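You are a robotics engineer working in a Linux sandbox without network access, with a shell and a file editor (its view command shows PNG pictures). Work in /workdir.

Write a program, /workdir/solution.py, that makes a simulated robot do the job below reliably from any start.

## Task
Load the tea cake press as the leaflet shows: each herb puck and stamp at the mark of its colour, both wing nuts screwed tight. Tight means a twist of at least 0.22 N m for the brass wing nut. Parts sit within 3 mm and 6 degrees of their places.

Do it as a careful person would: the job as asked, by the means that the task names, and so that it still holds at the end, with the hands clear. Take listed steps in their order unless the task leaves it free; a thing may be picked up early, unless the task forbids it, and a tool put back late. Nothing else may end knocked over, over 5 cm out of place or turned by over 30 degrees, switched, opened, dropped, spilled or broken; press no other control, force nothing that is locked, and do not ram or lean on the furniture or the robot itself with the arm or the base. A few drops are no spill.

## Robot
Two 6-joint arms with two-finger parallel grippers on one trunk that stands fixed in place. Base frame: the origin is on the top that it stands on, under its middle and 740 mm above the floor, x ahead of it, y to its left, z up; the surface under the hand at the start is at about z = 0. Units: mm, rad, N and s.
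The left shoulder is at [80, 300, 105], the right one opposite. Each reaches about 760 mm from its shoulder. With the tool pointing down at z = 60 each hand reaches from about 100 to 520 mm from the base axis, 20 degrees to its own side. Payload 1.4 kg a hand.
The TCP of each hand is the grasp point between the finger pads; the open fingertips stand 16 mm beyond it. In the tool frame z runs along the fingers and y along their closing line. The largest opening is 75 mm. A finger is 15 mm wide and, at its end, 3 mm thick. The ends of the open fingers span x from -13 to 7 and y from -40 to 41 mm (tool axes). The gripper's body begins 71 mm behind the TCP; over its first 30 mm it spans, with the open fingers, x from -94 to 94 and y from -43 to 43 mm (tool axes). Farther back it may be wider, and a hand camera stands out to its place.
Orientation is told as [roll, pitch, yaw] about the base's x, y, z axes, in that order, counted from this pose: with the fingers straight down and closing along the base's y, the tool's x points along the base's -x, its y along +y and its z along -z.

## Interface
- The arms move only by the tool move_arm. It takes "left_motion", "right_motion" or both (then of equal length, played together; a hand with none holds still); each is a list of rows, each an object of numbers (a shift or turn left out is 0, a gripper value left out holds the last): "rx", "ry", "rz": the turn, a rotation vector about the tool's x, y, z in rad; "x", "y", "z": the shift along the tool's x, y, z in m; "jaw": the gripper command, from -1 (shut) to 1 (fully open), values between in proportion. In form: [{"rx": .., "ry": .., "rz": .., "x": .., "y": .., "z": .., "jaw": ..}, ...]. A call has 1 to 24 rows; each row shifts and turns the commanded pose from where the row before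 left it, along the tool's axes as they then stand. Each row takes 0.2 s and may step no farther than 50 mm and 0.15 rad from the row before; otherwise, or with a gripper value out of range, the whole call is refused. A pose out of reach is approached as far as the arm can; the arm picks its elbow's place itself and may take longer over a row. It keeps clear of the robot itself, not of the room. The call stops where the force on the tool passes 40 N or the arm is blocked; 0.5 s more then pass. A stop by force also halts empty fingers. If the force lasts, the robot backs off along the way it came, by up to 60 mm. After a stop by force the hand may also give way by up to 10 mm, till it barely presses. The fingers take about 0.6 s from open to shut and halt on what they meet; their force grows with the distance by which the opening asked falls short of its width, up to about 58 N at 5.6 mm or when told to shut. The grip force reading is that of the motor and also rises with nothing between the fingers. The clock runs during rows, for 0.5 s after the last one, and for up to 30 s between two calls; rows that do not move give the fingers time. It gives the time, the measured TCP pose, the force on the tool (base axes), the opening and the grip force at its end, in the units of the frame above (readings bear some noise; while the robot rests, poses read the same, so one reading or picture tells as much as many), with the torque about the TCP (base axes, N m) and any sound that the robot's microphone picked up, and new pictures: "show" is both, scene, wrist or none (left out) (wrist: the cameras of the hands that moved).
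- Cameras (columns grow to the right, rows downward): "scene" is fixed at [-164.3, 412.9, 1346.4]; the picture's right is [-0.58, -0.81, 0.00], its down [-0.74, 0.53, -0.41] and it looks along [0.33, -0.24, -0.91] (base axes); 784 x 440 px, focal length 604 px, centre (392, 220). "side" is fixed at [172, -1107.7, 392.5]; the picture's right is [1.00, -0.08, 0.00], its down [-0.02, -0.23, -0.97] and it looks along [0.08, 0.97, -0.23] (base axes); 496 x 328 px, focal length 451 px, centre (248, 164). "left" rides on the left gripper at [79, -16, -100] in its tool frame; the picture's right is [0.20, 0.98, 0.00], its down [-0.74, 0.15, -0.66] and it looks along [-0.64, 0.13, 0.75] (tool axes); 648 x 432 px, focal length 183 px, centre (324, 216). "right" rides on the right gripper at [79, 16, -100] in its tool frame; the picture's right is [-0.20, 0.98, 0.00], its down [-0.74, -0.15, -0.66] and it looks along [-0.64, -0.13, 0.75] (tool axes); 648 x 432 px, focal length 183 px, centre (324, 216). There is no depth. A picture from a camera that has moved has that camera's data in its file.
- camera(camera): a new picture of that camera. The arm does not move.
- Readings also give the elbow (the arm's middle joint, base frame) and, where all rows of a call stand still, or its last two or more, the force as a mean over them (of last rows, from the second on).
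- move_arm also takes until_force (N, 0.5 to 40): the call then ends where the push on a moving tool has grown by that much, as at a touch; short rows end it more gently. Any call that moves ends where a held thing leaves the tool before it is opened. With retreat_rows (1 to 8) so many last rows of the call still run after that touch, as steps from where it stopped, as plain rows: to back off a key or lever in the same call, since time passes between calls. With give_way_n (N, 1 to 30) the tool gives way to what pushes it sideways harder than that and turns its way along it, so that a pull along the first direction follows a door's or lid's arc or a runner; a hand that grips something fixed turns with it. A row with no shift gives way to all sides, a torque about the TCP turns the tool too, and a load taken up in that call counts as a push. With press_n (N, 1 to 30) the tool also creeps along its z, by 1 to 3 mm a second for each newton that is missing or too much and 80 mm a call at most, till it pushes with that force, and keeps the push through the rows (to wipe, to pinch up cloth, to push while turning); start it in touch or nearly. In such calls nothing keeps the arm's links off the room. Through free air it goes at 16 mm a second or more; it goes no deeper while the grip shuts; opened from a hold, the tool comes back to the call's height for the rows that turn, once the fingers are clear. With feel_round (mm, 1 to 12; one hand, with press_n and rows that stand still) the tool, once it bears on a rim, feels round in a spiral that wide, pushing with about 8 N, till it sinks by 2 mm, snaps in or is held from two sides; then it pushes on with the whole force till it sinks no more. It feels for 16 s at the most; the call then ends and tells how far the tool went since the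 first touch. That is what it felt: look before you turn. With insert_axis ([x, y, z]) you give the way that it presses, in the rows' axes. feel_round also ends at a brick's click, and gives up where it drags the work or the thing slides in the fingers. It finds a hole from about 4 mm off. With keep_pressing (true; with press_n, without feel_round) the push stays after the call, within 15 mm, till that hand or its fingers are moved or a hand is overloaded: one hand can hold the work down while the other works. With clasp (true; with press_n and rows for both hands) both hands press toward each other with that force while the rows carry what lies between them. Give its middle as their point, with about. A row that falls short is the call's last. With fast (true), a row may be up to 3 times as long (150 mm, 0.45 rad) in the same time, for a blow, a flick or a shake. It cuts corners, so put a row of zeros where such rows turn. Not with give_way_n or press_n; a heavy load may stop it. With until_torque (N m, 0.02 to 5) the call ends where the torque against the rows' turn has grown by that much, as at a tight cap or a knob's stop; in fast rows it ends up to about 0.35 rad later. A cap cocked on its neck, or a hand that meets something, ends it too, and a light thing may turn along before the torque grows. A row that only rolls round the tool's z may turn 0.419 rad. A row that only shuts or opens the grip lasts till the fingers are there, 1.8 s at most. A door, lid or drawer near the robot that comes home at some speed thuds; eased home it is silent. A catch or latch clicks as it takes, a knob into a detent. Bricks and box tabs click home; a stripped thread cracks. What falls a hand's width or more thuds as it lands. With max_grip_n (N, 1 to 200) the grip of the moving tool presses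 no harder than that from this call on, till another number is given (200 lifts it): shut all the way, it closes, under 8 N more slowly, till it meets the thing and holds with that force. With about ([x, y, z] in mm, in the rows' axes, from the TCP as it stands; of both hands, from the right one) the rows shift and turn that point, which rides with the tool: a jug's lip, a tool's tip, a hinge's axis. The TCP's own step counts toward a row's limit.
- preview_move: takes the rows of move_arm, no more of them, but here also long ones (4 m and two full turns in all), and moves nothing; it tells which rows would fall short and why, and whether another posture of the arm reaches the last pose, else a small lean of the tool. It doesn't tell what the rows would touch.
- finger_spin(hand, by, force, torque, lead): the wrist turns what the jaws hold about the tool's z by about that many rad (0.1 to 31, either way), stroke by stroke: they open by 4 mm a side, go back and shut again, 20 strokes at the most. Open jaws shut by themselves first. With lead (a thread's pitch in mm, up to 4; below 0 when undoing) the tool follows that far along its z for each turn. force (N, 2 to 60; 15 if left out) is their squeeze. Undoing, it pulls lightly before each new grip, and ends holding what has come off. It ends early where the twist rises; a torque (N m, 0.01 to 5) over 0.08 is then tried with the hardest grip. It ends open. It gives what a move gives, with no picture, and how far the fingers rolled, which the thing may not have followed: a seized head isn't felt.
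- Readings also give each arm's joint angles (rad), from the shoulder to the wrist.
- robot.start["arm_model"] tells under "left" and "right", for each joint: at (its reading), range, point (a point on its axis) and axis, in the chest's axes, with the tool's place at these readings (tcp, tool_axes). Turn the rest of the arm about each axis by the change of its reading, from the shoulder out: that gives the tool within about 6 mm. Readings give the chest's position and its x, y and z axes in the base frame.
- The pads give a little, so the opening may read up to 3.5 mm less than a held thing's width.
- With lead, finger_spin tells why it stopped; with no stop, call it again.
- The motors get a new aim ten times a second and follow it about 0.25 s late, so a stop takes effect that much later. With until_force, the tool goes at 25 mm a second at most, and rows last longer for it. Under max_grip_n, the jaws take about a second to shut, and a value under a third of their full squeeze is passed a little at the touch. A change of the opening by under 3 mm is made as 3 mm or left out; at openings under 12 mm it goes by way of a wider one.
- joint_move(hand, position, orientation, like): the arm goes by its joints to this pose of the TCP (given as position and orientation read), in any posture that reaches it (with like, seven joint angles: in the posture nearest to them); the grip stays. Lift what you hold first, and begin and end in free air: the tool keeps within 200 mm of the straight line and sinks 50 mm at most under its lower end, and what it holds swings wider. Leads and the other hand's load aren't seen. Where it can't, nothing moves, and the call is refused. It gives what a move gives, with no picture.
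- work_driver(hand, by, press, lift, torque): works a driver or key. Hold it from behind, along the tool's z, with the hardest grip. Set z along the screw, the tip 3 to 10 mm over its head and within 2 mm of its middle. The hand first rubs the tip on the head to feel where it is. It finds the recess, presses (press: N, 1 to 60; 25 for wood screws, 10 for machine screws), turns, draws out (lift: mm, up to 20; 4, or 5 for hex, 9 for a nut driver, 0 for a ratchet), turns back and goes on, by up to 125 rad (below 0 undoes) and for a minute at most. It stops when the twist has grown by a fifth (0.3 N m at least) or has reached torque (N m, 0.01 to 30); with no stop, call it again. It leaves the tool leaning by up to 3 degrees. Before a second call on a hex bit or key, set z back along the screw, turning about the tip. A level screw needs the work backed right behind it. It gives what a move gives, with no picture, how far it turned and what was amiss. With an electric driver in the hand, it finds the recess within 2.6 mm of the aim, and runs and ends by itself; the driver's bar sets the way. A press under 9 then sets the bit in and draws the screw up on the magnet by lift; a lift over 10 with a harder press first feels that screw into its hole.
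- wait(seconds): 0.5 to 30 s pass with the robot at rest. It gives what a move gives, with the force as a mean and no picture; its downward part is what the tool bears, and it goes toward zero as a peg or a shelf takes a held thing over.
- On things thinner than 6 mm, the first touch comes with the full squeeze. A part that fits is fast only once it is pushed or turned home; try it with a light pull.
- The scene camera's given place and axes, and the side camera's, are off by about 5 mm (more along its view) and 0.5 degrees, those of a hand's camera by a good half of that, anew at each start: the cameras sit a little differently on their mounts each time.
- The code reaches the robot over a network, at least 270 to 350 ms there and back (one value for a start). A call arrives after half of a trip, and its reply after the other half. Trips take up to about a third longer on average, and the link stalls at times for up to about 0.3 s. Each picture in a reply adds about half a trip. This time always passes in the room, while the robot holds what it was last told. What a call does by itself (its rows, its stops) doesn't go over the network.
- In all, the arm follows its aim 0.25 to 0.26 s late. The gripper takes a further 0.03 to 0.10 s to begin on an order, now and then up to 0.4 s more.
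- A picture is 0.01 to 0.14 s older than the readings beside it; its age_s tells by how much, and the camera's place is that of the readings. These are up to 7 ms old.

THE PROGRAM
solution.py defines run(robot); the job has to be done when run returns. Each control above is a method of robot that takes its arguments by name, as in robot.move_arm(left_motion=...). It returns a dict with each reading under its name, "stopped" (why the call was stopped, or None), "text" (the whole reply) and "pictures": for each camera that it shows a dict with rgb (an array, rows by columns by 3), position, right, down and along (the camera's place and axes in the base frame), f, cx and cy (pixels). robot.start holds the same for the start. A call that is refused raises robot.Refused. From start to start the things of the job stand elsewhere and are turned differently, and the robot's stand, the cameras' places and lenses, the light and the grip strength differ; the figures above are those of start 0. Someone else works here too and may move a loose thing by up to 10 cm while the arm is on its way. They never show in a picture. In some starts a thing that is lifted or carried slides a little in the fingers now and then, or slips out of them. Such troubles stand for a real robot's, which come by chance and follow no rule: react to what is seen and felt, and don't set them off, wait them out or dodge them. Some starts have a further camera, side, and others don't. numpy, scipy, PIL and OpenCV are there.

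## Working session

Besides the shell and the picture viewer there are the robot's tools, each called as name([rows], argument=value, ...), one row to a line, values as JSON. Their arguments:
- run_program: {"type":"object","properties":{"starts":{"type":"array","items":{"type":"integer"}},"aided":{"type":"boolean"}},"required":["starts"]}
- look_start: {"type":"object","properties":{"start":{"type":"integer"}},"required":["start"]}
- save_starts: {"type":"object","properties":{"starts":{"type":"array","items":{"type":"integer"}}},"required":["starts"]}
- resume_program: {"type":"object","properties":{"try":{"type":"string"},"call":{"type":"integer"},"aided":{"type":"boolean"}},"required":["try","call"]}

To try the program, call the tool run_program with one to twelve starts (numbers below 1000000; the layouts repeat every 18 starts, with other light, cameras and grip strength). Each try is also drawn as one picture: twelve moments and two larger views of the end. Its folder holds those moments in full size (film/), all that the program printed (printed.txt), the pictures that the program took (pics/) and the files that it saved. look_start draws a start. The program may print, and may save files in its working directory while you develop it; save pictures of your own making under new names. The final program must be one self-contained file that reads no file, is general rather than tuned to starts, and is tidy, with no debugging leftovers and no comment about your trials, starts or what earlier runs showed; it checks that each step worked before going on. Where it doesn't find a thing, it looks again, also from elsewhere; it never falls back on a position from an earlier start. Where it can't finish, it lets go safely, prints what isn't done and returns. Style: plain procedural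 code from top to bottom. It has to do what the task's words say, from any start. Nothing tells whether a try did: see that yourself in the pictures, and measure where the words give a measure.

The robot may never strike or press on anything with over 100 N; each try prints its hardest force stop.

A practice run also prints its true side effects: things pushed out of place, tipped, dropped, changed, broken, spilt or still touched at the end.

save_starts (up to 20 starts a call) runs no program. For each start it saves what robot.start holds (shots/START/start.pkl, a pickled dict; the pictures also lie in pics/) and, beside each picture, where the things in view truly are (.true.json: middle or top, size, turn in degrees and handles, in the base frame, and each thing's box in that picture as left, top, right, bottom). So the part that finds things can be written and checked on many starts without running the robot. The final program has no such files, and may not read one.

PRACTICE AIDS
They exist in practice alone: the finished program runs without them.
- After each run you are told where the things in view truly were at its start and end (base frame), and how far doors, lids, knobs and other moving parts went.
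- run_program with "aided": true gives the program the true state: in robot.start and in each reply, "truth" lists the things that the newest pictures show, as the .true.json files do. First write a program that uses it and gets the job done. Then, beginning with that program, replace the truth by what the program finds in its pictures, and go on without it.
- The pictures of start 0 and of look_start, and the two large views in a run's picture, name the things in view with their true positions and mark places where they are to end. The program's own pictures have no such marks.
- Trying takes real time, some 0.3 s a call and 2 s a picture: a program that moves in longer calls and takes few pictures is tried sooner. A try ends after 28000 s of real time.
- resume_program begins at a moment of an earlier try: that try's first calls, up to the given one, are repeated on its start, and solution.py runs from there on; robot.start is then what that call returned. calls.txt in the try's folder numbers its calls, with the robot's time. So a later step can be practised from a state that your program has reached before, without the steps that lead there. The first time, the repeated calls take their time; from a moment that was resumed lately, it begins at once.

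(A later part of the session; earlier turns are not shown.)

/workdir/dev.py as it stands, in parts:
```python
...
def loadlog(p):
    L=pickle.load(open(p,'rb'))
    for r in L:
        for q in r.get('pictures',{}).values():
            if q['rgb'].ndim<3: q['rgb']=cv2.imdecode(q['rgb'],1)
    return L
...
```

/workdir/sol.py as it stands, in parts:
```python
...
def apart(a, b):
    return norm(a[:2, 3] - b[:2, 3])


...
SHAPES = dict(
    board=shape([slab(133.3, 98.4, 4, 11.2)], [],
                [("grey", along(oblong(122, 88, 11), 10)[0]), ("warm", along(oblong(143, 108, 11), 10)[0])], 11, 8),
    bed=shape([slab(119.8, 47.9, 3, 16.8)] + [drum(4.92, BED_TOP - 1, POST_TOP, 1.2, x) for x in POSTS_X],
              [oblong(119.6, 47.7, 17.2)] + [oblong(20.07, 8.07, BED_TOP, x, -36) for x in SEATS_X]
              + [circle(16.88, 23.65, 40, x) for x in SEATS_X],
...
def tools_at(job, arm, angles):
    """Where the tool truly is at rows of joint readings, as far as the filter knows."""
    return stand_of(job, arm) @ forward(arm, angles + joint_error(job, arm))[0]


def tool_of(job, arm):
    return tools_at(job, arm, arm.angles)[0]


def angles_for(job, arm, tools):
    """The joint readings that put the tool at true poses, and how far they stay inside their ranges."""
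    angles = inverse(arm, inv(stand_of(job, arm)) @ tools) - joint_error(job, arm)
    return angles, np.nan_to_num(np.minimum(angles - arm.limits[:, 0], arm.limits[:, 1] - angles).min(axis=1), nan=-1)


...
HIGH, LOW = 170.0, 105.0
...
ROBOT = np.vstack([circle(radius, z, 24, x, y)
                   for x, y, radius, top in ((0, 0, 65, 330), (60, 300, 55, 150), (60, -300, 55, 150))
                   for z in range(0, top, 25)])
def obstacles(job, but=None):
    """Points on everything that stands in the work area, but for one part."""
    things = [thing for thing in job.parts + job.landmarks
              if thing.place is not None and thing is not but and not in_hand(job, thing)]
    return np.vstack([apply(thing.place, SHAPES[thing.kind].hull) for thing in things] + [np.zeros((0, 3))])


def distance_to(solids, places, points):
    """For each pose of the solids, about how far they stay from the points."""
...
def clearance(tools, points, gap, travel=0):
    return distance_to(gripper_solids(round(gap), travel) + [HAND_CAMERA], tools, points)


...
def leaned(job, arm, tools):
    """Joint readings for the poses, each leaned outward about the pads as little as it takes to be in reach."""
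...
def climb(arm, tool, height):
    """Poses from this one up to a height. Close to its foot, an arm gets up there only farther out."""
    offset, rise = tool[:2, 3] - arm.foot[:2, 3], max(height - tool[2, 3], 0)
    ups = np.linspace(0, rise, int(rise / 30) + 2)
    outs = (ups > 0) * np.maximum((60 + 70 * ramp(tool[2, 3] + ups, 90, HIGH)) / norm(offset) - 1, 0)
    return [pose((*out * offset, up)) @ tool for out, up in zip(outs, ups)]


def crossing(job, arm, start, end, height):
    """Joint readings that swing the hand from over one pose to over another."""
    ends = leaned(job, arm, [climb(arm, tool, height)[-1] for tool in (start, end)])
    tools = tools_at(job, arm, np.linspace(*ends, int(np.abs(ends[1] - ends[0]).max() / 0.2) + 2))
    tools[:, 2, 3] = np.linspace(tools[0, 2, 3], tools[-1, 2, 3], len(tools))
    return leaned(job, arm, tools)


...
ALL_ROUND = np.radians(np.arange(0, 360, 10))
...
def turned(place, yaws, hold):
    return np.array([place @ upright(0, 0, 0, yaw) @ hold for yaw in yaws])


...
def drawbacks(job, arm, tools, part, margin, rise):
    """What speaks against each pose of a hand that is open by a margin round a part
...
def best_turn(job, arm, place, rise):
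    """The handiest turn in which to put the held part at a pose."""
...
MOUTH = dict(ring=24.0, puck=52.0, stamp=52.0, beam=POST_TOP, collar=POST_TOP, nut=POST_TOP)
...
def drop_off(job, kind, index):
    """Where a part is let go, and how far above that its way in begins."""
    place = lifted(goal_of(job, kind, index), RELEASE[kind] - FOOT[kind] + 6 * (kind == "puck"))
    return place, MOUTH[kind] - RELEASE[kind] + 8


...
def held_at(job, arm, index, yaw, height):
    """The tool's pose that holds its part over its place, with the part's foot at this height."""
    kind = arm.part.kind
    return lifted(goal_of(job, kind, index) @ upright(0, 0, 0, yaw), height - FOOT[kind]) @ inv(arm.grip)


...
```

```bash
cd /workdir && cat > t_r2.py <<'P'
import pickle,sol,sys,traceback
from sol import *
from dev import *
run,n,idx=sys.argv[1],int(sys.argv[2]),int(sys.argv[3])
L=loadlog(f'runs/{run}/log.pkl'); by={r['call'][0]:r for r in L}
job=pickle.loads(by[n+1]['job']); job.reply=by[n]
arm=[a for a in job.arms if a.part is not None][0]; part=arm.part; kind=part.kind
sol.allowed=lambda *a:True
place,rise=drop_off(job,kind,idx)
tools=turned(place,ALL_ROUND,inv(arm.grip)); c=drawbacks(job,arm,tools,part,7,rise); print(np.round(c,1))
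yaw=best_turn(job,arm,place,rise)
over=held_at(job,arm,idx,yaw,MOUTH[kind]+14)
print(np.round(over,2), 'r',apart(over,arm.foot), angles_for(job,arm,over[None]))
start=tool_of(job,arm)
for h in np.linspace(LOW,HIGH,4):
    for name,t in (('start',start),('goal',over)):
        try: print(h,name,np.round(leaned(job,arm,climb(arm,t,h)[-1]),2))
        except Mishap as e: print(h,name,'FAIL',angles_for(job,arm,climb(arm,t,h)[-1][None]))
    try:
        ov=crossing(job,arm,start,over,h); tools = tools_at(job, arm, np.vstack([np.linspace(a, b, 4) for a, b in zip(ov, ov[1:])]))
        pts=np.vstack([obstacles(job), ROBOT])
        print(h,'room',clearance(tools,pts,arm.gap).min(),distance_to(SHAPES[arm.part.kind].solids, tools @ arm.grip, pts).min())
    except Mishap as e: print(h,'crossing fails')
P
python t_r2.py 039_start306 118 1; grep STEP runs/039_start306/trace.txt | sed -n 7,11p; grep STEP runs/036_start216/trace.txt | sed -n 7,11p;  python t_r2.py 036_start216 80 0
```

```text
[inf inf inf inf inf inf inf inf inf inf inf inf inf inf inf inf inf inf inf inf inf inf inf inf inf inf inf inf inf inf inf inf inf inf inf inf]
[[  0.01   1.    -0.   354.2 ]
 [  0.96  -0.01  -0.27 126.72]
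 [ -0.27   0.    -0.96 100.14]
 [  0.     0.     0.     1.  ]] r 518.4171373819303 (array([[nan, nan, nan, nan, nan, nan]]), array([-1.]))
105.0 start [[ 0.24 -0.01  1.9   0.83  1.57 -0.05]]
105.0 goal FAIL (array([[nan, nan, nan, nan, nan, nan]]), array([-1.]))
105.0 crossing fails
126.66666666666667 start [[ 0.24 -0.01  1.82  0.92  1.57 -0.05]]
126.66666666666667 goal FAIL (array([[nan, nan, nan, nan, nan, nan]]), array([-1.]))
126.66666666666667 crossing fails
148.33333333333334 start [[ 0.24 -0.01  1.73  1.01  1.57 -0.05]]
148.33333333333334 goal FAIL (array([[nan, nan, nan, nan, nan, nan]]), array([-1.]))
148.33333333333334 crossing fails
170.0 start [[ 0.24 -0.    1.64  1.09  1.57 -0.06]]
170.0 goal FAIL (array([[nan, nan, nan, nan, nan, nan]]), array([-1.]))
170.0 crossing fails
81 STEP placing puck 3 177.00
93 STEP placing stamp 1 204.30
111 STEP placing stamp 2 247.60
134 STEP placing stamp 3 294.20
153 STEP placing beam 1 350.20
63 STEP placing puck 3 150.60
73 STEP placing stamp 1 175.10
112 STEP placing stamp 2 252.50
125 STEP placing stamp 3 282.60
142 STEP placing beam 1 321.80
[inf inf inf inf inf inf inf inf inf inf inf inf inf inf inf inf inf inf inf inf inf inf inf inf inf inf inf inf inf inf inf inf inf inf inf inf]
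[[  0.01   1.     0.   351.18]
 [  0.94  -0.01   0.34 163.35]
 [  0.34   0.    -0.94 100.83]
 [  0.     0.     0.     1.  ]] r 547.0189620997454 (array([[0.92, 0.72, 1.03, 1.05, 1.36, 2.53]]), array([-0.47]))
105.0 start [[0.2  0.31 1.65 1.45 1.42 0.45]]
105.0 goal FAIL (array([[0.92, 0.72, 1.01, 1.07, 1.36, 2.53]]), array([-0.47]))
105.0 crossing fails
126.66666666666667 start [[0.2  0.28 1.59 1.52 1.42 0.45]]
126.66666666666667 goal FAIL (array([[0.92, 0.74, 0.9 , 1.17, 1.36, 2.53]]), array([-0.47]))
126.66666666666667 crossing fails
148.33333333333334 start [[0.19 0.19 1.58 1.52 1.4  0.44]]
148.33333333333334 goal FAIL (array([[0.92, 0.77, 0.76, 1.28, 1.36, 2.53]]), array([-0.47]))
148.33333333333334 crossing fails
170.0 start [[0.18 0.1  1.57 1.52 1.38 0.42]]
170.0 goal FAIL (array([[0.92, 0.84, 0.54, 1.42, 1.36, 2.53]]), array([-0.47]))
170.0 crossing fails
```

run_program(starts=[312,313,314,315,316,317,318,319,320,321,322,323])

```text
start 312: the program ran to its end; ended at 980 s after 406 calls; force stops 0; side effects: none; picture: runs/040_start312/film.png
truly, at the start (base frame, mm): press bed middle [271.0, 82.0, 59.0], turned -161.0 degrees; mould ring middle [181.0, 495.0, 25.0], turned -90.0 degrees; hawthorn puck middle [252.0, 329.0, 16.0], turned -90.0 degrees; red stamp middle [283.0, -155.0, 27.0], turned -87.0 degrees; mould ring middle [176.0, 431.0, 25.0], turned -113.0 degrees; chrysanthemum puck middle [252.0, 495.0, 16.0], turned -90.0 degrees; yellow stamp middle [305.0, -209.0, 27.0], turned 86.0 degrees; mould ring middle [181.0, 329.0, 25.0], turned -90.0 degrees; mint puck middle [252.0, 412.0, 16.0], turned -90.0 degrees; green stamp middle [262.0, -84.0, 27.0], turned 23.0 degrees; press beam middle [314.0, 412.0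, 15.0], turned -90.0 degrees; black collar middle [191.0, -132.0, 15.0], turned -87.0 degrees; black collar middle [250.0, -274.0, 15.0], turned -18.0 degrees; brass wing nut middle [188.0, -69.0, 20.0], turned -177.0 degrees; brass wing nut middle [198.0, -249.0, 20.0], turned -177.0 degrees; mould board middle [241.0, 412.0, 6.0], turned -90.0 degrees
truly, at the end (base frame, mm): press bed middle [271.0, 82.0, 59.0], turned -161.0 degrees; mould ring middle [271.0, 82.0, 35.0], turned 90.0 degrees; hawthorn puck middle [322.0, 101.0, 32.0], turned -82.0 degrees; red stamp middle [302.0, 15.0, 17.0], turned 9.0 degrees; mould ring middle [322.0, 100.0, 35.0], turned 89.0 degrees; chrysanthemum puck middle [272.0, 83.0, 32.0], turned 169.0 degrees; yellow stamp middle [271.0, 82.0, 59.0], turned -133.0 degrees; mould ring middle [219.0, 64.0, 35.0], turned -114.0 degrees; mint puck middle [220.0, 64.0, 32.0], turned -156.0 degrees; green stamp middle [220.0, 64.0, 59.0], turned 106.0 degrees; press beam middle [271.0, 82.0, 85.0], turned -162.0 degrees; black collar middle [368.0, 114.0, 99.0], turned -99.0 degrees; black collar middle [174.0, 49.0, 98.0], turned -54.0 degrees; brass wing nut middle [367.0, 114.0, 118.0], turned 178.0 degrees; brass wing nut middle [174.0, 49.0, 117.0], turned -168.0 degrees; mould board middle [241.0, 412.0, 6.0], turned -90.0 degrees
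Mishap at 223 s: the stamp is not where or how it was.
Mishap at 234 s: the stamp is not where or how it was.
Mishap at 268 s: the stamp slipped out of the fingers.
The press is loaded and both wing nuts are tight.
calls 406 pics 140 real 1266 s cpu 57 clock 979.8

start 313: the program ran to its end; ended at 828 s after 375 calls; force stops 0; side effects: none; picture: runs/040_start313/film.png
truly, at the start (base frame, mm): press bed middle [311.0, 202.0, 59.0], turned 18.0 degrees; mould ring middle [236.0, 539.0, 25.0], turned -81.0 degrees; hawthorn puck middle [326.0, 357.0, 16.0], turned 52.0 degrees; red stamp middle [365.0, -97.0, 27.0], turned 67.0 degrees; mould ring middle [249.0, 457.0, 25.0], turned -81.0 degrees; chrysanthemum puck middle [298.0, 533.0, 16.0], turned -26.0 degrees; yellow stamp middle [376.0, -184.0, 27.0], turned -119.0 degrees; mould ring middle [263.0, 376.0, 25.0], turned -81.0 degrees; mint puck middle [320.0, 469.0, 16.0], turned -81.0 degrees; green stamp middle [369.0, -1.0, 27.0], turned -7.0 degrees; press beam middle [381.0, 479.0, 15.0], turned -81.0 degrees; black collar middle [263.0, -219.0, 7.0], turned 56.0 degrees; black collar middle [329.0, -39.0, 15.0], turned -94.0 degrees; brass wing nut middle [274.0, 4.0, 20.0], turned 90.0 degrees; brass wing nut middle [275.0, -138.0, 20.0], turned 2.0 degrees; mould board middle [309.0, 467.0, 6.0], turned -81.0 degrees
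truly, at the end (base frame, mm): press bed middle [311.0, 202.0, 59.0], turned 18.0 degrees; mould ring middle [362.0, 220.0, 35.0], turned -104.0 degrees; hawthorn puck middle [260.0, 185.0, 32.0], turned 107.0 degrees; red stamp middle [261.0, 186.0, 59.0], turned 100.0 degrees; mould ring middle [311.0, 202.0, 35.0], turned -147.0 degrees; yellow stamp middle [311.0, 202.0, 59.0], turned -103.0 degrees; mould ring middle [260.0, 186.0, 35.0], turned -128.0 degrees; mint puck middle [362.0, 220.0, 32.0], turned -102.0 degrees; green stamp middle [362.0, 220.0, 58.0], turned -6.0 degrees; press beam middle [310.0, 202.0, 85.0], turned -162.0 degrees; black collar middle [408.0, 234.0, 98.0], turned 63.0 degrees; black collar middle [213.0, 172.0, 99.0], turned -87.0 degrees; brass wing nut middle [214.0, 171.0, 118.0], turned -163.0 degrees; brass wing nut middle [408.0, 234.0, 117.0], turned -118.0 degrees; mould board middle [309.0, 467.0, 6.0], turned -81.0 degrees
The press is loaded and both wing nuts are tight.
calls 375 pics 143 real 1131 s cpu 40 clock 828.3

start 314: the program ran to its end; ended at 958 s after 446 calls; force stops 0; side effects: none; picture: runs/040_start314/film.png
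truly, at the start (base frame, mm): press bed middle [218.0, 80.0, 59.0], turned -25.0 degrees; mould ring middle [181.0, 445.0, 25.0], turned -90.0 degrees; hawthorn puck middle [246.0, 297.0, 16.0], turned 17.0 degrees; red stamp middle [271.0, -236.0, 27.0], turned -73.0 degrees; mould ring middle [179.0, 340.0, 25.0], turned -1.0 degrees; chrysanthemum puck middle [259.0, 429.0, 16.0], turned -37.0 degrees; yellow stamp middle [299.0, -317.0, 27.0], turned -86.0 degrees; mould ring middle [172.0, 255.0, 25.0], turned -56.0 degrees; mint puck middle [252.0, 362.0, 16.0], turned -90.0 degrees; green stamp middle [265.0, -142.0, 27.0], turned 82.0 degrees; press beam middle [314.0, 362.0, 15.0], turned -90.0 degrees; black collar middle [169.0, -218.0, 15.0], turned -9.0 degrees; black collar middle [278.0, -356.0, 15.0], turned 4.0 degrees; brass wing nut middle [176.0, -133.0, 20.0], turned 167.0 degrees; brass wing nut middle [207.0, -307.0, 20.0], turned -130.0 degrees; stamp board middle [243.0, -240.0, 6.0], turned -86.0 degrees
truly, at the end (base frame, mm): press bed middle [218.0, 80.0, 59.0], turned -25.0 degrees; mould ring middle [217.0, 79.0, 35.0], turned 158.0 degrees; hawthorn puck middle [168.0, 103.0, 32.0], turned -49.0 degrees; red stamp middle [168.0, 102.0, 59.0], turned -124.0 degrees; mould ring middle [266.0, 57.0, 35.0], turned 19.0 degrees; yellow stamp middle [217.0, 80.0, 59.0], turned -33.0 degrees; mould ring middle [168.0, 102.0, 35.0], turned -51.0 degrees; mint puck middle [266.0, 57.0, 32.0], turned -133.0 degrees; green stamp middle [266.0, 57.0, 58.0], turned 123.0 degrees; press beam middle [217.0, 80.0, 85.0], turned 155.0 degrees; black collar middle [126.0, 123.0, 99.0], turned 77.0 degrees; black collar middle [310.0, 37.0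, 98.0], turned 119.0 degrees; brass wing nut middle [310.0, 37.0, 117.0], turned -161.0 degrees; brass wing nut middle [125.0, 123.0, 118.0], turned -31.0 degrees; mould board middle [241.0, 362.0, 6.0], turned -90.0 degrees; stamp board middle [213.0, -252.0, 6.0], turned -87.0 degrees
Mishap at 25 s: the ring is not where or how it was.
Mishap at 262 s: the stamp is not where or how it was.
The press is loaded and both wing nuts are tight.
calls 446 pics 155 real 1296 s cpu 52 clock 957.6

start 315: the program ran to its end; ended at 980 s after 426 calls; force stops 0; side effects: none; picture: runs/040_start315/film.png
truly, at the start (base frame, mm): press bed middle [240.0, 153.0, 59.0], turned 170.0 degrees; mould ring middle [224.0, 546.0, 25.0], turned -86.0 degrees; hawthorn puck middle [306.0, 385.0, 16.0], turned -86.0 degrees; red stamp middle [359.0, -113.0, 27.0], turned 178.0 degrees; mould ring middle [230.0, 463.0, 25.0], turned -86.0 degrees; chrysanthemum puck middle [295.0, 551.0, 16.0], turned -86.0 degrees; yellow stamp middle [328.0, -206.0, 27.0], turned -15.0 degrees; mould ring middle [235.0, 381.0, 25.0], turned -86.0 degrees; mint puck middle [283.0, 497.0, 16.0], turned -78.0 degrees; green stamp middle [317.0, -29.0, 27.0], turned -143.0 degrees; press beam middle [363.0, 472.0, 15.0], turned -86.0 degrees; black collar middle [207.0, -92.0, 15.0], turned 111.0 degrees; black collar middle [302.0, -94.0, 15.0], turned 79.0 degrees; brass wing nut middle [206.0, -10.0, 20.0], turned 159.0 degrees; brass wing nut middle [263.0, -207.0, 20.0], turned -173.0 degrees; mould board middle [290.0, 467.0, 6.0], turned -86.0 degrees
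truly, at the end (base frame, mm): press bed middle [240.0, 153.0, 59.0], turned 170.0 degrees; mould ring middle [239.0, 153.0, 35.0], turned 63.0 degrees; hawthorn puck middle [292.0, 142.0, 32.0], turned -115.0 degrees; red stamp middle [294.0, 143.0, 59.0], turned -137.0 degrees; mould ring middle [186.0, 161.0, 35.0], turned -155.0 degrees; chrysanthemum puck middle [238.0, 153.0, 32.0], turned -172.0 degrees; yellow stamp middle [239.0, 153.0, 59.0], turned 34.0 degrees; mould ring middle [293.0, 143.0, 35.0], turned 122.0 degrees; mint puck middle [186.0, 160.0, 32.0], turned -165.0 degrees; green stamp middle [186.0, 161.0, 59.0], turned -114.0 degrees; press beam middle [239.0, 153.0, 85.0], turned 170.0 degrees; black collar middle [340.0, 134.0, 99.0], turned 76.0 degrees; black collar middle [140.0, 170.0, 98.0], turned -70.0 degrees; brass wing nut middle [139.0, 171.0, 117.0], turned 39.0 degrees; brass wing nut middle [340.0, 135.0, 118.0], turned -18.0 degrees; mould board middle [290.0, 467.0, 6.0], turned -86.0 degrees
Mishap at 74 s: the ring slipped out of the fingers.
Mishap at 220 s: the stamp is not where or how it was.
Mishap at 416 s: the collar slipped out of the fingers.
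The press is loaded and both wing nuts are tight.
calls 426 pics 159 real 1316 s cpu 59 clock 979.6

start 316: the program ran to its end; ended at 879 s after 401 calls; force stops 0; side effects: none; picture: runs/040_start316/film.png
truly, at the start (base frame, mm): press bed middle [280.0, 177.0, 59.0], turned -7.0 degrees; mould ring middle [224.0, 559.0, 25.0], turned 43.0 degrees; hawthorn puck middle [310.0, 426.0, 16.0], turned -7.0 degrees; red stamp middle [373.0, -119.0, 27.0], turned 10.0 degrees; mould ring middle [231.0, 466.0, 25.0], turned -86.0 degrees; chrysanthemum puck middle [297.0, 553.0, 16.0], turned -86.0 degrees; yellow stamp middle [304.0, -217.0, 27.0], turned -84.0 degrees; mould ring middle [237.0, 383.0, 25.0], turned -86.0 degrees; mint puck middle [306.0, 501.0, 16.0], turned -67.0 degrees; green stamp middle [364.0, -43.0, 27.0], turned -104.0 degrees; press beam middle [364.0, 474.0, 15.0], turned -86.0 degrees; black collar middle [295.0, -57.0, 15.0], turned 85.0 degrees; black collar middle [275.0, -147.0, 15.0], turned 91.0 degrees; brass wing nut middle [305.0, -14.0, 20.0], turned 148.0 degrees; brass wing nut middle [236.0, -187.0, 20.0], turned 166.0 degrees; mould board middle [291.0, 470.0, 6.0], turned -86.0 degrees
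truly, at the end (base frame, mm): press bed middle [280.0, 177.0, 59.0], turned -7.0 degrees; mould ring middle [334.0, 170.0, 35.0], turned -22.0 degrees; hawthorn puck middle [226.0, 184.0, 32.0], turned -76.0 degrees; red stamp middle [228.0, 183.0, 59.0], turned 16.0 degrees; mould ring middle [281.0, 177.0, 35.0], turned -178.0 degrees; chrysanthemum puck middle [281.0, 177.0, 32.0], turned -168.0 degrees; yellow stamp middle [281.0, 176.0, 59.0], turned -27.0 degrees; mould ring middle [227.0, 183.0, 35.0], turned -152.0 degrees; mint puck middle [334.0, 170.0, 32.0], turned -114.0 degrees; green stamp middle [334.0, 170.0, 58.0], turned -58.0 degrees; press beam middle [280.0, 178.0, 85.0], turned 173.0 degrees; black collar middle [382.0, 164.0, 98.0], turned 111.0 degrees; black collar middle [180.0, 189.0, 99.0], turned 106.0 degrees; brass wing nut middle [382.0, 165.0, 117.0], turned 31.0 degrees; brass wing nut middle [179.0, 189.0, 118.0], turned 177.0 degrees; mould board middle [291.0, 470.0, 6.0], turned -86.0 degrees
Mishap at 260 s: the stamp did not go in.
The press is loaded and both wing nuts are tight.
calls 401 pics 168 real 1243 s cpu 54 clock 878.5

start 317: the program ran to its end; ended at 956 s after 436 calls; force stops 0; side effects: none; picture: runs/040_start317/film.png
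truly, at the start (base frame, mm): press bed middle [171.0, 103.0, 59.0], turned 179.0 degrees; mould ring middle [208.0, 464.0, 25.0], turned -101.0 degrees; hawthorn puck middle [247.0, 287.0, 16.0], turned -101.0 degrees; red stamp middle [286.0, -140.0, 27.0], turned -98.0 degrees; mould ring middle [202.0, 400.0, 25.0], turned 154.0 degrees; chrysanthemum puck middle [278.0, 450.0, 16.0], turned -101.0 degrees; yellow stamp middle [304.0, -202.0, 27.0], turned 108.0 degrees; mould ring middle [177.0, 300.0, 25.0], turned -101.0 degrees; mint puck middle [262.0, 369.0, 16.0], turned -101.0 degrees; green stamp middle [306.0, -44.0, 27.0], turned -18.0 degrees; press beam middle [323.0, 357.0, 15.0], turned -101.0 degrees; black collar middle [156.0, -145.0, 15.0], turned -50.0 degrees; black collar middle [245.0, -234.0, 15.0], turned -67.0 degrees; brass wing nut middle [202.0, -83.0, 20.0], turned -139.0 degrees; brass wing nut middle [144.0, -269.0, 14.0], turned 36.0 degrees; press leaflet middle [503.0, -133.0, 133.0], turned -91.0 degrees
truly, at the end (base frame, mm): press bed middle [171.0, 103.0, 59.0], turned 179.0 degrees; mould ring middle [172.0, 103.0, 35.0], turned 73.0 degrees; hawthorn puck middle [226.0, 102.0, 32.0], turned -100.0 degrees; red stamp middle [226.0, 102.0, 59.0], turned -39.0 degrees; mould ring middle [226.0, 102.0, 35.0], turned -36.0 degrees; chrysanthemum puck middle [172.0, 102.0, 32.0], turned 170.0 degrees; yellow stamp middle [172.0, 102.0, 59.0], turned 59.0 degrees; mould ring middle [117.0, 104.0, 35.0], turned -120.0 degrees; mint puck middle [118.0, 104.0, 32.0], turned 179.0 degrees; green stamp middle [117.0, 103.0, 58.0], turned 38.0 degrees; press beam middle [170.0, 103.0, 85.0], turned 179.0 degrees; black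 collar middle [273.0, 100.0, 99.0], turned 38.0 degrees; black collar middle [69.0, 106.0, 98.0], turned -71.0 degrees; brass wing nut middle [273.0, 101.0, 118.0], turned -1.0 degrees; brass wing nut middle [69.0, 106.0, 117.0], turned 159.0 degrees; mould board middle [251.0, 371.0, 6.0], turned -101.0 degrees
Mishap at 234 s: the stamp slipped out of the fingers.
The press is loaded and both wing nuts are tight.
calls 436 pics 148 real 1246 s cpu 52 clock 955.9

start 318: the program ran to its end; ended at 913 s after 399 calls; force stops 0; side effects: none; picture: runs/040_start318/film.png
truly, at the start (base frame, mm): press bed middle [336.0, 160.0, 59.0], turned -129.0 degrees; mould ring middle [249.0, 529.0, 25.0], turned 44.0 degrees; hawthorn puck middle [314.0, 372.0, 16.0], turned -90.0 degrees; red stamp middle [322.0, -120.0, 27.0], turned 16.0 degrees; mould ring middle [243.0, 455.0, 25.0], turned -90.0 degrees; chrysanthemum puck middle [310.0, 528.0, 16.0], turned -2.0 degrees; yellow stamp middle [347.0, -178.0, 27.0], turned -124.0 degrees; mould ring middle [243.0, 372.0, 25.0], turned -90.0 degrees; mint puck middle [318.0, 427.0, 16.0], turned -105.0 degrees; green stamp middle [331.0, -41.0, 27.0], turned -84.0 degrees; press beam middle [376.0, 455.0, 15.0], turned -90.0 degrees; black collar middle [254.0, -138.0, 15.0], turned 102.0 degrees; black collar middle [213.0, -139.0, 15.0], turned 116.0 degrees; brass wing nut middle [244.0, -25.0, 20.0], turned -77.0 degrees; brass wing nut middle [256.0, -190.0, 20.0], turned 65.0 degrees; mould board middle [303.0, 455.0, 6.0], turned -90.0 degrees
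truly, at the end (base frame, mm): press bed middle [336.0, 160.0, 59.0], turned -129.0 degrees; mould ring middle [336.0, 161.0, 35.0], turned -89.0 degrees; hawthorn puck middle [371.0, 202.0, 32.0], turned 152.0 degrees; red stamp middle [371.0, 203.0, 59.0], turned 39.0 degrees; mould ring middle [370.0, 203.0, 35.0], turned 152.0 degrees; chrysanthemum puck middle [337.0, 161.0, 32.0], turned -64.0 degrees; yellow stamp middle [336.0, 161.0, 59.0], turned -33.0 degrees; mould ring middle [302.0, 119.0, 35.0], turned -58.0 degrees; mint puck middle [303.0, 118.0, 32.0], turned -141.0 degrees; green stamp middle [302.0, 119.0, 59.0], turned -43.0 degrees; press beam middle [337.0, 161.0, 85.0], turned 51.0 degrees; black collar middle [272.0, 81.0, 98.0], turned 128.0 degrees; black collar middle [401.0, 239.0, 99.0], turned 101.0 degrees; brass wing nut middle [272.0, 81.0, 117.0], turned -139.0 degrees; brass wing nut middle [400.0, 239.0, 118.0], turned -176.0 degrees; mould board middle [303.0, 455.0, 6.0], turned -90.0 degrees
The press is loaded and both wing nuts are tight.
calls 399 pics 150 real 1199 s cpu 43 clock 912.7

start 319: the program ran to its end; ended at 943 s after 410 calls; force stops 0; side effects: none; picture: runs/040_start319/film.png
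truly, at the start (base frame, mm): press bed middle [224.0, 89.0, 59.0], turned 144.0 degrees; mould ring middle [252.0, 449.0, 25.0], turned -158.0 degrees; hawthorn puck middle [332.0, 319.0, 16.0], turned -78.0 degrees; red stamp middle [270.0, -210.0, 27.0], turned -33.0 degrees; mould ring middle [246.0, 386.0, 25.0], turned -78.0 degrees; chrysanthemum puck middle [307.0, 506.0, 16.0], turned 90.0 degrees; yellow stamp middle [369.0, -246.0, 27.0], turned 134.0 degrees; mould ring middle [263.0, 304.0, 25.0], turned -78.0 degrees; mint puck middle [315.0, 400.0, 16.0], turned -78.0 degrees; green stamp middle [282.0, -136.0, 27.0], turned 26.0 degrees; press beam middle [376.0, 413.0, 15.0], turned -78.0 degrees; black collar middle [221.0, -142.0, 15.0], turned -76.0 degrees; black collar middle [215.0, -231.0, 15.0], turned 34.0 degrees; brass wing nut middle [222.0, -82.0, 20.0], turned 1.0 degrees; brass wing nut middle [228.0, -279.0, 20.0], turned -165.0 degrees; mould board middle [305.0, 398.0, 6.0], turned -78.0 degrees
truly, at the end (base frame, mm): press bed middle [224.0, 89.0, 59.0], turned 144.0 degrees; mould ring middle [180.0, 121.0, 35.0], turned 111.0 degrees; red stamp middle [268.0, 57.0, 59.0], turned 116.0 degrees; mould ring middle [268.0, 57.0, 35.0], turned 67.0 degrees; chrysanthemum puck middle [224.0, 88.0, 32.0], turned -17.0 degrees; yellow stamp middle [223.0, 88.0, 59.0], turned 87.0 degrees; mould ring middle [223.0, 89.0, 35.0], turned -123.0 degrees; mint puck middle [180.0, 122.0, 32.0], turned -166.0 degrees; green stamp middle [180.0, 121.0, 59.0], turned -65.0 degrees; press beam middle [224.0, 89.0, 85.0], turned 144.0 degrees; black collar middle [306.0, 30.0, 99.0], turned -110.0 degrees; black collar middle [141.0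, 148.0, 98.0], turned -71.0 degrees; brass wing nut middle [141.0, 148.0, 117.0], turned -166.0 degrees; brass wing nut middle [307.0, 30.0, 118.0], turned -54.0 degrees; mould board middle [305.0, 398.0, 6.0], turned -78.0 degrees; stamp board middle [293.0, -192.0, 6.0], turned -91.0 degrees
Mishap at 345 s: the collar slipped out of the fingers.
The press is loaded and both wing nuts are tight.
calls 410 pics 145 real 1260 s cpu 44 clock 942.5

start 320: the program ran to its end; ended at 928 s after 409 calls; force stops 0; side effects: none; picture: runs/040_start320/film.png
truly, at the start (base frame, mm): press bed middle [235.0, 133.0, 59.0], turned 95.0 degrees; mould ring middle [189.0, 543.0, 25.0], turned 19.0 degrees; hawthorn puck middle [300.0, 374.0, 16.0], turned -76.0 degrees; red stamp middle [279.0, -196.0, 27.0], turned -140.0 degrees; mould ring middle [212.0, 438.0, 25.0], turned -76.0 degrees; chrysanthemum puck middle [261.0, 536.0, 16.0], turned -76.0 degrees; yellow stamp middle [295.0, -261.0, 27.0], turned 155.0 degrees; mould ring middle [231.0, 358.0, 25.0], turned -76.0 degrees; mint puck middle [265.0, 475.0, 16.0], turned -6.0 degrees; green stamp middle [305.0, -56.0, 27.0], turned -45.0 degrees; press beam middle [341.0, 470.0, 15.0], turned -76.0 degrees; black collar middle [172.0, -159.0, 15.0], turned 149.0 degrees; black collar middle [173.0, -203.0, 15.0], turned 120.0 degrees; brass wing nut middle [231.0, -34.0, 20.0], turned -56.0 degrees; brass wing nut middle [228.0, -225.0, 20.0], turned 95.0 degrees; mould board middle [270.0, 452.0, 6.0], turned -76.0 degrees
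truly, at the end (base frame, mm): press bed middle [235.0, 133.0, 59.0], turned 95.0 degrees; mould ring middle [234.0, 132.0, 35.0], turned 15.0 degrees; hawthorn puck middle [240.0, 79.0, 32.0], turned -175.0 degrees; red stamp middle [240.0, 79.0, 59.0], turned -10.0 degrees; mould ring middle [240.0, 79.0, 35.0], turned -80.0 degrees; chrysanthemum puck middle [235.0, 133.0, 32.0], turned -171.0 degrees; yellow stamp middle [234.0, 132.0, 59.0], turned -145.0 degrees; mould ring middle [230.0, 187.0, 35.0], turned -180.0 degrees; mint puck middle [229.0, 187.0, 32.0], turned -82.0 degrees; green stamp middle [230.0, 187.0, 58.0], turned -111.0 degrees; press beam middle [234.0, 134.0, 85.0], turned 95.0 degrees; black collar middle [243.0, 31.0, 99.0], turned -143.0 degrees; black collar middle [225.0, 234.0, 98.0], turned -127.0 degrees; brass wing nut middle [226.0, 235.0, 117.0], turned -135.0 degrees; brass wing nut middle [243.0, 31.0, 118.0], turned -160.0 degrees; mould board middle [270.0, 452.0, 6.0], turned -76.0 degrees
The press is loaded and both wing nuts are tight.
calls 409 pics 148 real 1229 s cpu 45 clock 928.3

start 321: the program ran to its end; ended at 868 s after 395 calls; force stops 0; side effects: none; picture: runs/040_start321/film.png
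truly, at the start (base frame, mm): press bed middle [279.0, 154.0, 59.0], turned 26.0 degrees; mould ring middle [234.0, 530.0, 25.0], turned -59.0 degrees; hawthorn puck middle [296.0, 335.0, 16.0], turned -85.0 degrees; red stamp middle [315.0, -167.0, 27.0], turned -153.0 degrees; mould ring middle [234.0, 422.0, 25.0], turned -89.0 degrees; chrysanthemum puck middle [302.0, 491.0, 16.0], turned -176.0 degrees; yellow stamp middle [362.0, -216.0, 27.0], turned -79.0 degrees; mould ring middle [233.0, 364.0, 25.0], turned 3.0 degrees; mint puck middle [305.0, 424.0, 16.0], turned -89.0 degrees; green stamp middle [295.0, -108.0, 27.0], turned -36.0 degrees; press beam middle [367.0, 425.0, 15.0], turned -89.0 degrees; black collar middle [298.0, -217.0, 15.0], turned 99.0 degrees; black collar middle [213.0, -149.0, 15.0], turned -23.0 degrees; brass wing nut middle [241.0, -66.0, 20.0], turned -169.0 degrees; brass wing nut middle [254.0, -238.0, 20.0], turned 127.0 degrees; mould board middle [294.0, 424.0, 6.0], turned -89.0 degrees
truly, at the end (base frame, mm): press bed middle [279.0, 154.0, 59.0], turned 26.0 degrees; mould ring middle [328.0, 178.0, 35.0], turned 119.0 degrees; hawthorn puck middle [231.0, 130.0, 32.0], turned -124.0 degrees; red stamp middle [230.0, 129.0, 59.0], turned -152.0 degrees; mould ring middle [279.0, 154.0, 35.0], turned -139.0 degrees; chrysanthemum puck middle [279.0, 155.0, 32.0], turned 111.0 degrees; yellow stamp middle [279.0, 154.0, 59.0], turned -31.0 degrees; mould ring middle [230.0, 130.0, 35.0], turned -44.0 degrees; mint puck middle [327.0, 179.0, 32.0], turned -82.0 degrees; green stamp middle [328.0, 177.0, 58.0], turned 41.0 degrees; press beam middle [278.0, 154.0, 85.0], turned -154.0 degrees; black collar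 middle [187.0, 109.0, 99.0], turned 32.0 degrees; black collar middle [371.0, 199.0, 98.0], turned -86.0 degrees; brass wing nut middle [188.0, 109.0, 118.0], turned 139.0 degrees; brass wing nut middle [371.0, 199.0, 117.0], turned -110.0 degrees; mould board middle [294.0, 424.0, 6.0], turned -89.0 degrees
Mishap at 23 s: the ring is not where or how it was.
The press is loaded and both wing nuts are tight.
calls 395 pics 141 real 1159 s cpu 42 clock 867.4

start 322: the program ran to its end; ended at 938 s after 411 calls; force stops 0; side effects: none; picture: runs/040_start322/film.png
truly, at the start (base frame, mm): press bed middle [215.0, 135.0, 59.0], turned 142.0 degrees; mould ring middle [178.0, 521.0, 25.0], turned -24.0 degrees; hawthorn puck middle [262.0, 337.0, 16.0], turned -86.0 degrees; red stamp middle [246.0, -219.0, 27.0], turned 93.0 degrees; mould ring middle [186.0, 415.0, 25.0], turned -86.0 degrees; chrysanthemum puck middle [251.0, 503.0, 16.0], turned -86.0 degrees; yellow stamp middle [315.0, -271.0, 27.0], turned -179.0 degrees; mould ring middle [192.0, 332.0, 25.0], turned -86.0 degrees; mint puck middle [263.0, 447.0, 16.0], turned -28.0 degrees; green stamp middle [291.0, -88.0, 27.0], turned -90.0 degrees; press beam middle [319.0, 424.0, 15.0], turned -86.0 degrees; black collar middle [214.0, -129.0, 15.0], turned 171.0 degrees; black collar middle [160.0, -224.0, 15.0], turned -33.0 degrees; brass wing nut middle [174.0, -74.0, 20.0], turned 55.0 degrees; brass wing nut middle [207.0, -287.0, 20.0], turned -20.0 degrees; press leaflet middle [525.0, -104.0, 133.0], turned -76.0 degrees
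truly, at the end (base frame, mm): press bed middle [215.0, 135.0, 59.0], turned 142.0 degrees; mould ring middle [215.0, 135.0, 35.0], turned 109.0 degrees; hawthorn puck middle [258.0, 103.0, 32.0], turned -137.0 degrees; red stamp middle [257.0, 102.0, 59.0], turned -115.0 degrees; mould ring middle [257.0, 102.0, 35.0], turned 70.0 degrees; chrysanthemum puck middle [216.0, 135.0, 32.0], turned 175.0 degrees; yellow stamp middle [215.0, 135.0, 59.0], turned -117.0 degrees; mould ring middle [172.0, 168.0, 35.0], turned -150.0 degrees; mint puck middle [171.0, 168.0, 32.0], turned -112.0 degrees; green stamp middle [173.0, 168.0, 58.0], turned 32.0 degrees; press beam middle [214.0, 134.0, 85.0], turned 142.0 degrees; black collar middle [134.0, 198.0, 98.0], turned -97.0 degrees; black collar middle [294.0, 72.0, 99.0], turned 12.0 degrees; brass wing nut middle [134.0, 198.0, 117.0], turned -20.0 degrees; brass wing nut middle [295.0, 72.0, 118.0], turned 67.0 degrees; mould board middle [246.0, 419.0, 6.0], turned -86.0 degrees
Mishap at 396 s: the collar is not where or how it was.
The press is loaded and both wing nuts are tight.
calls 411 pics 152 real 1265 s cpu 45 clock 937.6

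start 323: the program ran to its end; ended at 1007 s after 437 calls; force stops 0; side effects: none; picture: runs/040_start323/film.png
truly, at the start (base frame, mm): press bed middle [228.0, 106.0, 59.0], turned -32.0 degrees; mould ring middle [279.0, 479.0, 25.0], turned -101.0 degrees; hawthorn puck middle [333.0, 327.0, 16.0], turned 177.0 degrees; red stamp middle [344.0, -265.0, 27.0], turned -107.0 degrees; mould ring middle [263.0, 398.0, 25.0], turned -101.0 degrees; chrysanthemum puck middle [339.0, 480.0, 16.0], turned -77.0 degrees; yellow stamp middle [291.0, -342.0, 27.0], turned 142.0 degrees; mould ring middle [259.0, 327.0, 25.0], turned -66.0 degrees; mint puck middle [333.0, 384.0, 16.0], turned -101.0 degrees; green stamp middle [358.0, -212.0, 27.0], turned -35.0 degrees; press beam middle [394.0, 372.0, 15.0], turned -101.0 degrees; black collar middle [281.0, -201.0, 15.0], turned 28.0 degrees; black collar middle [408.0, -308.0, 7.0], turned -31.0 degrees; brass wing nut middle [265.0, -142.0, 20.0], turned 159.0 degrees; brass wing nut middle [192.0, -333.0, 20.0], turned 46.0 degrees; stamp board middle [296.0, -250.0, 6.0], turned -107.0 degrees
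truly, at the end (base frame, mm): press bed middle [228.0, 106.0, 59.0], turned -32.0 degrees; mould ring middle [274.0, 78.0, 35.0], turned -149.0 degrees; hawthorn puck middle [183.0, 135.0, 32.0], turned 159.0 degrees; red stamp middle [182.0, 135.0, 59.0], turned 153.0 degrees; mould ring middle [228.0, 106.0, 35.0], turned 166.0 degrees; yellow stamp middle [228.0, 107.0, 59.0], turned -24.0 degrees; mould ring middle [183.0, 135.0, 35.0], turned -170.0 degrees; mint puck middle [274.0, 77.0, 32.0], turned -154.0 degrees; green stamp middle [274.0, 78.0, 58.0], turned 115.0 degrees; press beam middle [228.0, 107.0, 85.0], turned 148.0 degrees; black collar middle [142.0, 161.0, 99.0], turned 63.0 degrees; black collar middle [315.0, 53.0, 98.0], turned 15.0 degrees; brass wing nut middle [142.0, 160.0, 118.0], turned 156.0 degrees; brass wing nut middle [315.0, 53.0, 117.0], turned 1.0 degrees; mould board middle [322.0, 386.0, 6.0], turned -101.0 degrees; stamp board middle [296.0, -250.0, 6.0], turned -107.0 degrees
Mishap at 393 s: the collar is not where or how it was.
Mishap at 399 s: the collar is not where or how it was.
Mishap at 403 s: the collar is not where or how it was.
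Mishap at 654 s: the nut slipped out of the fingers.
The press is loaded and both wing nuts are tight.
calls 437 pics 164 real 1292 s cpu 56 clock 1006.8
```

```bash
cd /workdir && grep -v "landmark\|preview" runs/040_start312/trace.txt | grep -B14 -A22 "MISHAP.*slipped" | cut -c1-190
```

```text
98 part collar None 0.81 1.00 1.00 [2.9 0.4 -0.4 | -0.1 0.1 0.4]
98 part nut None 0.70 0.90 0.85 [1.1 0.1 0.1 | 0.4 0.9 -0.0]
98 part nut None 0.71 1.00 1.00 [0.5 0.4 -0.1 | -0.4 -0.3 0.3]
99 > move_arm right 2  [196.4 -186.2 65.3] F [-0.5 0.4 0.0] Mz 0.00 gap 46.00 0.10 
99 part stamp red 0.74 0.72 1.00 [-0.0 -0.0 -0.5 | -0.5 0.4 -1.7]
99 part collar None 0.81 1.00 1.00 [-0.0 0.0 0.3 | 0.4 0.2 -0.3]
99 part nut None 0.68 0.91 0.84 [0.1 0.1 0.1 | -0.1 0.1 0.7]
99 part nut None 0.71 1.00 1.00 [0.0 0.1 0.1 | 0.2 -0.3 0.1]
100 > move_arm right 2  [196.8 -186.2 43.6] F [0.7 0.6 0.6] Mz 0.00 gap 46.00 0.10 
101 > move_arm right 1  [197.0 -186.8 41.6] F [-0.1 -1.0 0.1] Mz 0.00 gap 46.00 0.00 
102 > move_arm right 1 {'max_grip_n': 40} [196.9 -186.9 40.6] F [-0.2 0.1 0.4] Mz -0.01 gap 26.10 34.80 
102 gripped stamp 26.10 [0.4 -0.5 1.6 | -0.3 0.3 0.2]
103 > move_arm right 2  [199.5 -185.4 59.8] F [0.6 0.8 -1.2] Mz 0.00 gap 25.80 33.00 
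104 > move_arm right 22  [311.6 106.3 101.3] F [-0.2 -0.1 0.6] Mz -0.03 gap 0.00 10.40 stopped in row 22 (right hand): the held thing left the tool; the commanded pose is now the measured on
104 MISHAP the stamp slipped out of the fingers
105 > move_arm right 1  [312.1 105.9 101.5] F [-0.4 0.4 -1.0] Mz 0.03 gap 12.00 0.10 
106 > move_arm right 2  [311.4 106.7 159.9] F [2.2 5.7 2.8] Mz -0.02 gap 12.00 0.10 
107 > move_arm right 24  [324.9 -420.4 168.8] F [0.9 -0.3 1.9] Mz 0.03 gap 12.00 0.00 
108 > move_arm right 11  [184.1 -481.7 173.5] F [1.0 -2.4 1.2] Mz -0.01 gap 12.00 0.10 
109 > move_arm left 21  [318.0 96.7 171.1] F [-1.5 1.1 -1.9] Mz 0.03 gap 74.70 0.00 
109 sits stamp 0.23 0.55 [-0.8 -1.5 -1.8 | 0.5 -0.1 0.0]
110 > move_arm left 19  [322.2 97.7 169.6] F [1.6 -1.6 1.2] Mz -0.01 gap 74.70 0.00 
110 sits stamp 0.33 0.55 [2.2 -0.0 -1.9 | -0.0 0.1 -0.0]
110 STEP placing stamp 2 290.50
111 plans 1.07
112 > move_arm right 17  [300.7 -204.7 87.0] F [0.2 -0.3 1.3] Mz -0.03 gap 46.00 0.00 
112 part stamp yellow 0.74 0.88 1.00 [1.0 0.5 0.6 | -0.7 -1.5 -1.3]
112 part collar None 0.85 1.00 1.00 [-1.5 0.4 0.6 | 0.0 0.0 -0.7]
113 > move_arm right 2  [304.6 -204.7 66.9] F [-1.3 -0.3 1.2] Mz -0.01 gap 46.00 0.00 
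113 part stamp yellow 0.72 0.88 1.00 [-0.1 -0.3 0.9 | -0.2 -0.4 0.7]
113 part collar None 0.84 1.00 1.00 [-0.0 0.0 0.5 | 0.2 0.0 -0.0]
114 > move_arm right 2  [304.0 -204.4 45.6] F [-0.8 0.1 0.8] Mz -0.02 gap 46.00 0.10 
115 > move_arm right 1 {'max_grip_n': 40} [303.5 -204.3 45.1] F [-0.8 -0.5 0.2] Mz 0.01 gap 26.10 34.50 
115 gripped stamp 26.10 [-0.4 0.0 -0.0 | -0.1 0.5 -0.5]
116 > move_arm right 2  [303.5 -203.0 63.4] F [1.1 0.1 -3.1] Mz 0.00 gap 26.10 34.20 
117 > move_arm left 18  [193.8 468.7 171.6] F [1.5 1.7 1.0] Mz 0.01 gap 74.70 0.00 
118 > move_arm right 22  [263.0 89.7 105.4] F [0.3 -0.8 0.1] Mz -0.03 gap 26.10 34.50 
```

```bash
cd /workdir && grep -v "preview" runs/040_start316/trace.txt | grep -B95 -A40 "MISHAP" | grep -v "landmark\|part \|^[0-9]* slid" | cut -c1-160
```

```text
103 ERR [2.1 3.0 9.5 | 6.2 -1.0 0.1]
104 > move_arm right 2  [280.0 178.8 91.4] F [-1.5 1.5 4.8] Mz 0.03 gap 26.00 37.60 
104 held stamp 0.24 0.32 0.42 [-0.0 0.0 -0.1 | -0.1 0.3 -0.0]
104 ERR [2.5 3.2 9.3 | 6.3 -1.4 0.1]
105 > move_arm right 3 {'until_force': 20} [280.4 178.9 88.4] F [-3.9 -2.9 16.8] Mz -0.03 gap 26.00 37.40 
105 held stamp 0.26 0.32 0.42 [-0.0 0.0 0.1 | -0.1 0.3 -0.0]
105 ERR [2.7 3.5 9.4 | 6.0 -1.5 0.2]
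105 inserted 3.59 9.38 [2.2 -0.3 -2.9]
106 > move_arm right 2  [280.2 179.1 89.1] F [-5.2 -4.1 11.4] Mz 0.04 gap 26.00 36.90 
106 held stamp 0.23 0.32 0.42 [-0.0 0.0 -0.1 | -0.1 0.4 -0.0]
106 ERR [2.7 3.6 9.4 | 5.8 -1.7 0.1]
107 > move_arm right 2  [280.1 179.2 90.5] F [-3.0 -0.5 10.7] Mz 0.01 gap 26.00 37.70 
107 held stamp 0.29 0.32 0.41 [-0.5 -0.1 0.3 | 0.0 0.3 0.0]
107 ERR [2.3 3.4 9.7 | 6.0 -2.1 0.0]
108 > move_arm right 2  [280.3 178.9 91.0] F [-2.5 1.5 6.3] Mz -0.01 gap 26.00 36.80 
108 held stamp 0.30 0.32 0.41 [-0.3 -0.1 0.1 | -0.0 0.2 -0.0]
108 ERR [2.6 3.4 9.4 | 6.4 -2.2 -0.0]
109 > move_arm right 3 {'until_force': 20} [280.2 178.5 87.9] F [-6.1 -2.5 19.1] Mz -0.10 gap 26.00 37.40 
109 held stamp 0.30 0.32 0.42 [-0.3 -0.1 0.1 | 0.1 0.1 0.0]
109 ERR [2.8 3.4 9.1 | 7.2 -2.6 0.0]
109 inserted 3.56 9.13 [1.9 -0.3 -2.6]
110 > move_arm right 2  [280.3 179.1 89.2] F [-5.0 0.4 14.6] Mz 0.01 gap 26.00 37.60 
110 held stamp 0.30 0.32 0.40 [-0.6 -0.1 0.6 | -0.1 0.1 0.0]
110 ERR [2.4 3.3 9.1 | 6.3 -2.1 -0.1]
111 > move_arm right 2  [280.0 178.9 89.8] F [-5.4 -3.4 8.4] Mz -0.02 gap 26.00 37.50 
111 held stamp 0.22 0.32 0.41 [-0.4 -0.1 0.2 | -0.1 0.2 -0.0]
111 ERR [2.4 3.2 9.0 | 6.0 -2.0 -0.0]
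112 > move_arm right 2  [279.7 178.8 90.8] F [-1.0 1.0 5.7] Mz 0.01 gap 26.00 37.60 
112 held stamp 0.24 0.32 0.42 [-0.4 -0.2 0.1 | 0.0 0.4 -0.0]
112 ERR [2.3 2.9 8.9 | 6.4 -1.8 -0.1]
113 > move_arm right 3 {'until_force': 20} [279.2 178.9 87.8] F [-4.6 -5.0 15.5] Mz 0.01 gap 26.00 37.20 
113 held stamp 0.23 0.32 0.42 [-0.1 0.1 0.1 | -0.1 0.3 -0.0]
113 ERR [2.4 3.1 8.7 | 5.7 -2.1 0.0]
113 inserted 3.17 8.67 [2.0 -0.3 -2.6]
114 > move_arm right 2  [279.5 177.7 88.4] F [-5.6 -6.4 9.8] Mz 0.01 gap 26.00 37.40 
114 held stamp 0.25 0.32 0.41 [-0.3 -0.0 0.1 | 0.1 0.3 -0.0]
114 ERR [1.9 2.4 8.6 | 6.6 -1.8 -0.1]
115 > move_arm right 2  [279.3 178.0 89.6] F [-3.1 -4.2 5.4] Mz 0.01 gap 26.00 37.10 
115 held stamp 0.24 0.32 0.42 [-0.3 -0.1 0.0 | -0.0 0.4 -0.0]
115 ERR [1.8 2.3 8.5 | 6.2 -1.7 -0.0]
116 > move_arm right 2  [280.0 177.2 90.7] F [-2.8 -2.9 0.6] Mz 0.00 gap 26.00 37.70 
116 held stamp 0.22 0.32 0.42 [-0.4 -0.3 0.2 | 0.1 0.2 -0.0]
116 ERR [1.8 1.5 8.7 | 6.4 -1.5 -0.1]
117 > move_arm right 3 {'until_force': 20} [279.6 177.7 87.9] F [-6.4 -4.7 12.7] Mz -0.03 gap 26.00 37.30 
117 held stamp 0.24 0.32 0.42 [-0.4 -0.1 0.2 | 0.0 0.3 -0.0]
117 ERR [1.8 1.9 8.5 | 5.5 -1.7 0.1]
117 inserted 2.03 8.52 [2.0 -0.3 -2.6]
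118 > move_arm right 2  [279.5 177.3 88.8] F [-2.7 1.6 10.9] Mz 0.00 gap 26.00 37.80 
118 held stamp 0.24 0.32 0.41 [-0.4 -0.1 0.2 | -0.0 0.3 0.0]
118 ERR [1.7 1.7 8.3 | 5.9 -1.9 0.3]
119 > move_arm right 2  [279.7 177.0 89.8] F [-3.5 1.8 7.3] Mz 0.01 gap 26.00 36.90 
119 held stamp 0.19 0.32 0.41 [-0.4 -0.0 0.2 | 0.0 0.1 -0.0]
119 ERR [1.6 1.5 8.3 | 6.0 -1.6 0.2]
120 > move_arm right 2  [280.5 177.5 91.6] F [-0.3 4.1 3.2] Mz 0.06 gap 26.00 38.20 
120 held stamp 0.17 0.32 0.41 [-0.3 -0.1 0.0 | -0.0 0.4 -0.0]
120 ERR [2.5 1.5 8.9 | 5.8 -1.8 0.1]
121 > move_arm right 3 {'until_force': 20} [280.7 177.6 88.4] F [-6.7 -3.7 12.3] Mz 0.00 gap 26.00 37.30 
121 held stamp 0.25 0.32 0.42 [-0.4 -0.1 0.1 | 0.2 0.3 -0.0]
121 ERR [2.5 2.0 8.6 | 5.5 -1.8 0.1]
121 inserted 2.16 8.57 [1.9 -0.3 -2.6]
121 MISHAP the stamp did not go in
122 > move_arm right 18  [335.3 -111.3 51.4] F [-0.2 -0.1 0.4] Mz -0.04 gap 25.90 37.60 
122 held stamp 0.78 0.57 0.61 [-0.1 -0.2 -0.0 | 0.1 0.2 0.1]
123 > move_arm right 2 {'until_force': 12} [331.2 -109.2 43.6] F [1.1 1.5 4.1] Mz -0.02 gap 25.90 37.30 
124 > move_arm right 1  [331.4 -109.4 43.7] F [0.2 -0.3 -0.1] Mz 0.03 gap 39.80 0.00 
125 > move_arm right 2  [331.9 -109.4 71.5] F [-0.3 -0.5 -1.7] Mz 0.00 gap 39.80 0.10 
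125 plans 1.59
126 > move_arm right 19  [194.7 -469.1 170.7] F [0.1 -0.5 -1.1] Mz 0.01 gap 39.80 0.10 
127 > move_arm left 24  [329.8 -115.6 89.3] F [3.1 -4.5 2.2] Mz -0.03 gap 45.80 0.00 
128 > move_arm left 1  [330.1 -116.6 88.7] F [-4.2 7.0 -1.5] Mz -0.01 gap 45.80 0.10 
129 > move_arm left 2  [330.5 -116.1 69.0] F [4.7 -6.9 1.6] Mz 0.00 gap 45.80 0.10 
130 > move_arm left 2  [331.3 -117.2 48.3] F [3.1 -5.1 1.5] Mz 0.03 gap 45.80 0.10 
131 > move_arm left 1 {'max_grip_n': 40} [331.3 -117.0 48.7] F [0.5 -0.4 0.7] Mz 0.01 gap 26.00 33.60 
131 gripped stamp 26.00 [-0.1 0.1 -0.8 | 0.0 -0.2 -0.1]
132 > move_arm left 2  [332.0 -117.2 68.7] F [-1.1 2.1 -1.8] Mz -0.03 gap 26.00 33.00 
134 > move_arm left 18  [283.8 173.7 103.9] F [1.6 -1.0 -0.3] Mz -0.02 gap 26.00 33.40 
134 held stamp 0.58 0.79 0.66 [-0.3 0.1 -0.4 | 0.2 -0.2 -0.1]
134 ERR [0.8 2.2 25.9 | 0.1 -0.4 -0.1]
135 > move_arm left 2  [281.6 171.5 93.9] F [-1.8 1.4 -3.5] Mz -0.03 gap 26.00 33.40 
135 held stamp 0.62 0.74 0.66 [-1.0 -0.0 1.1 | 0.2 -0.9 0.0]
```

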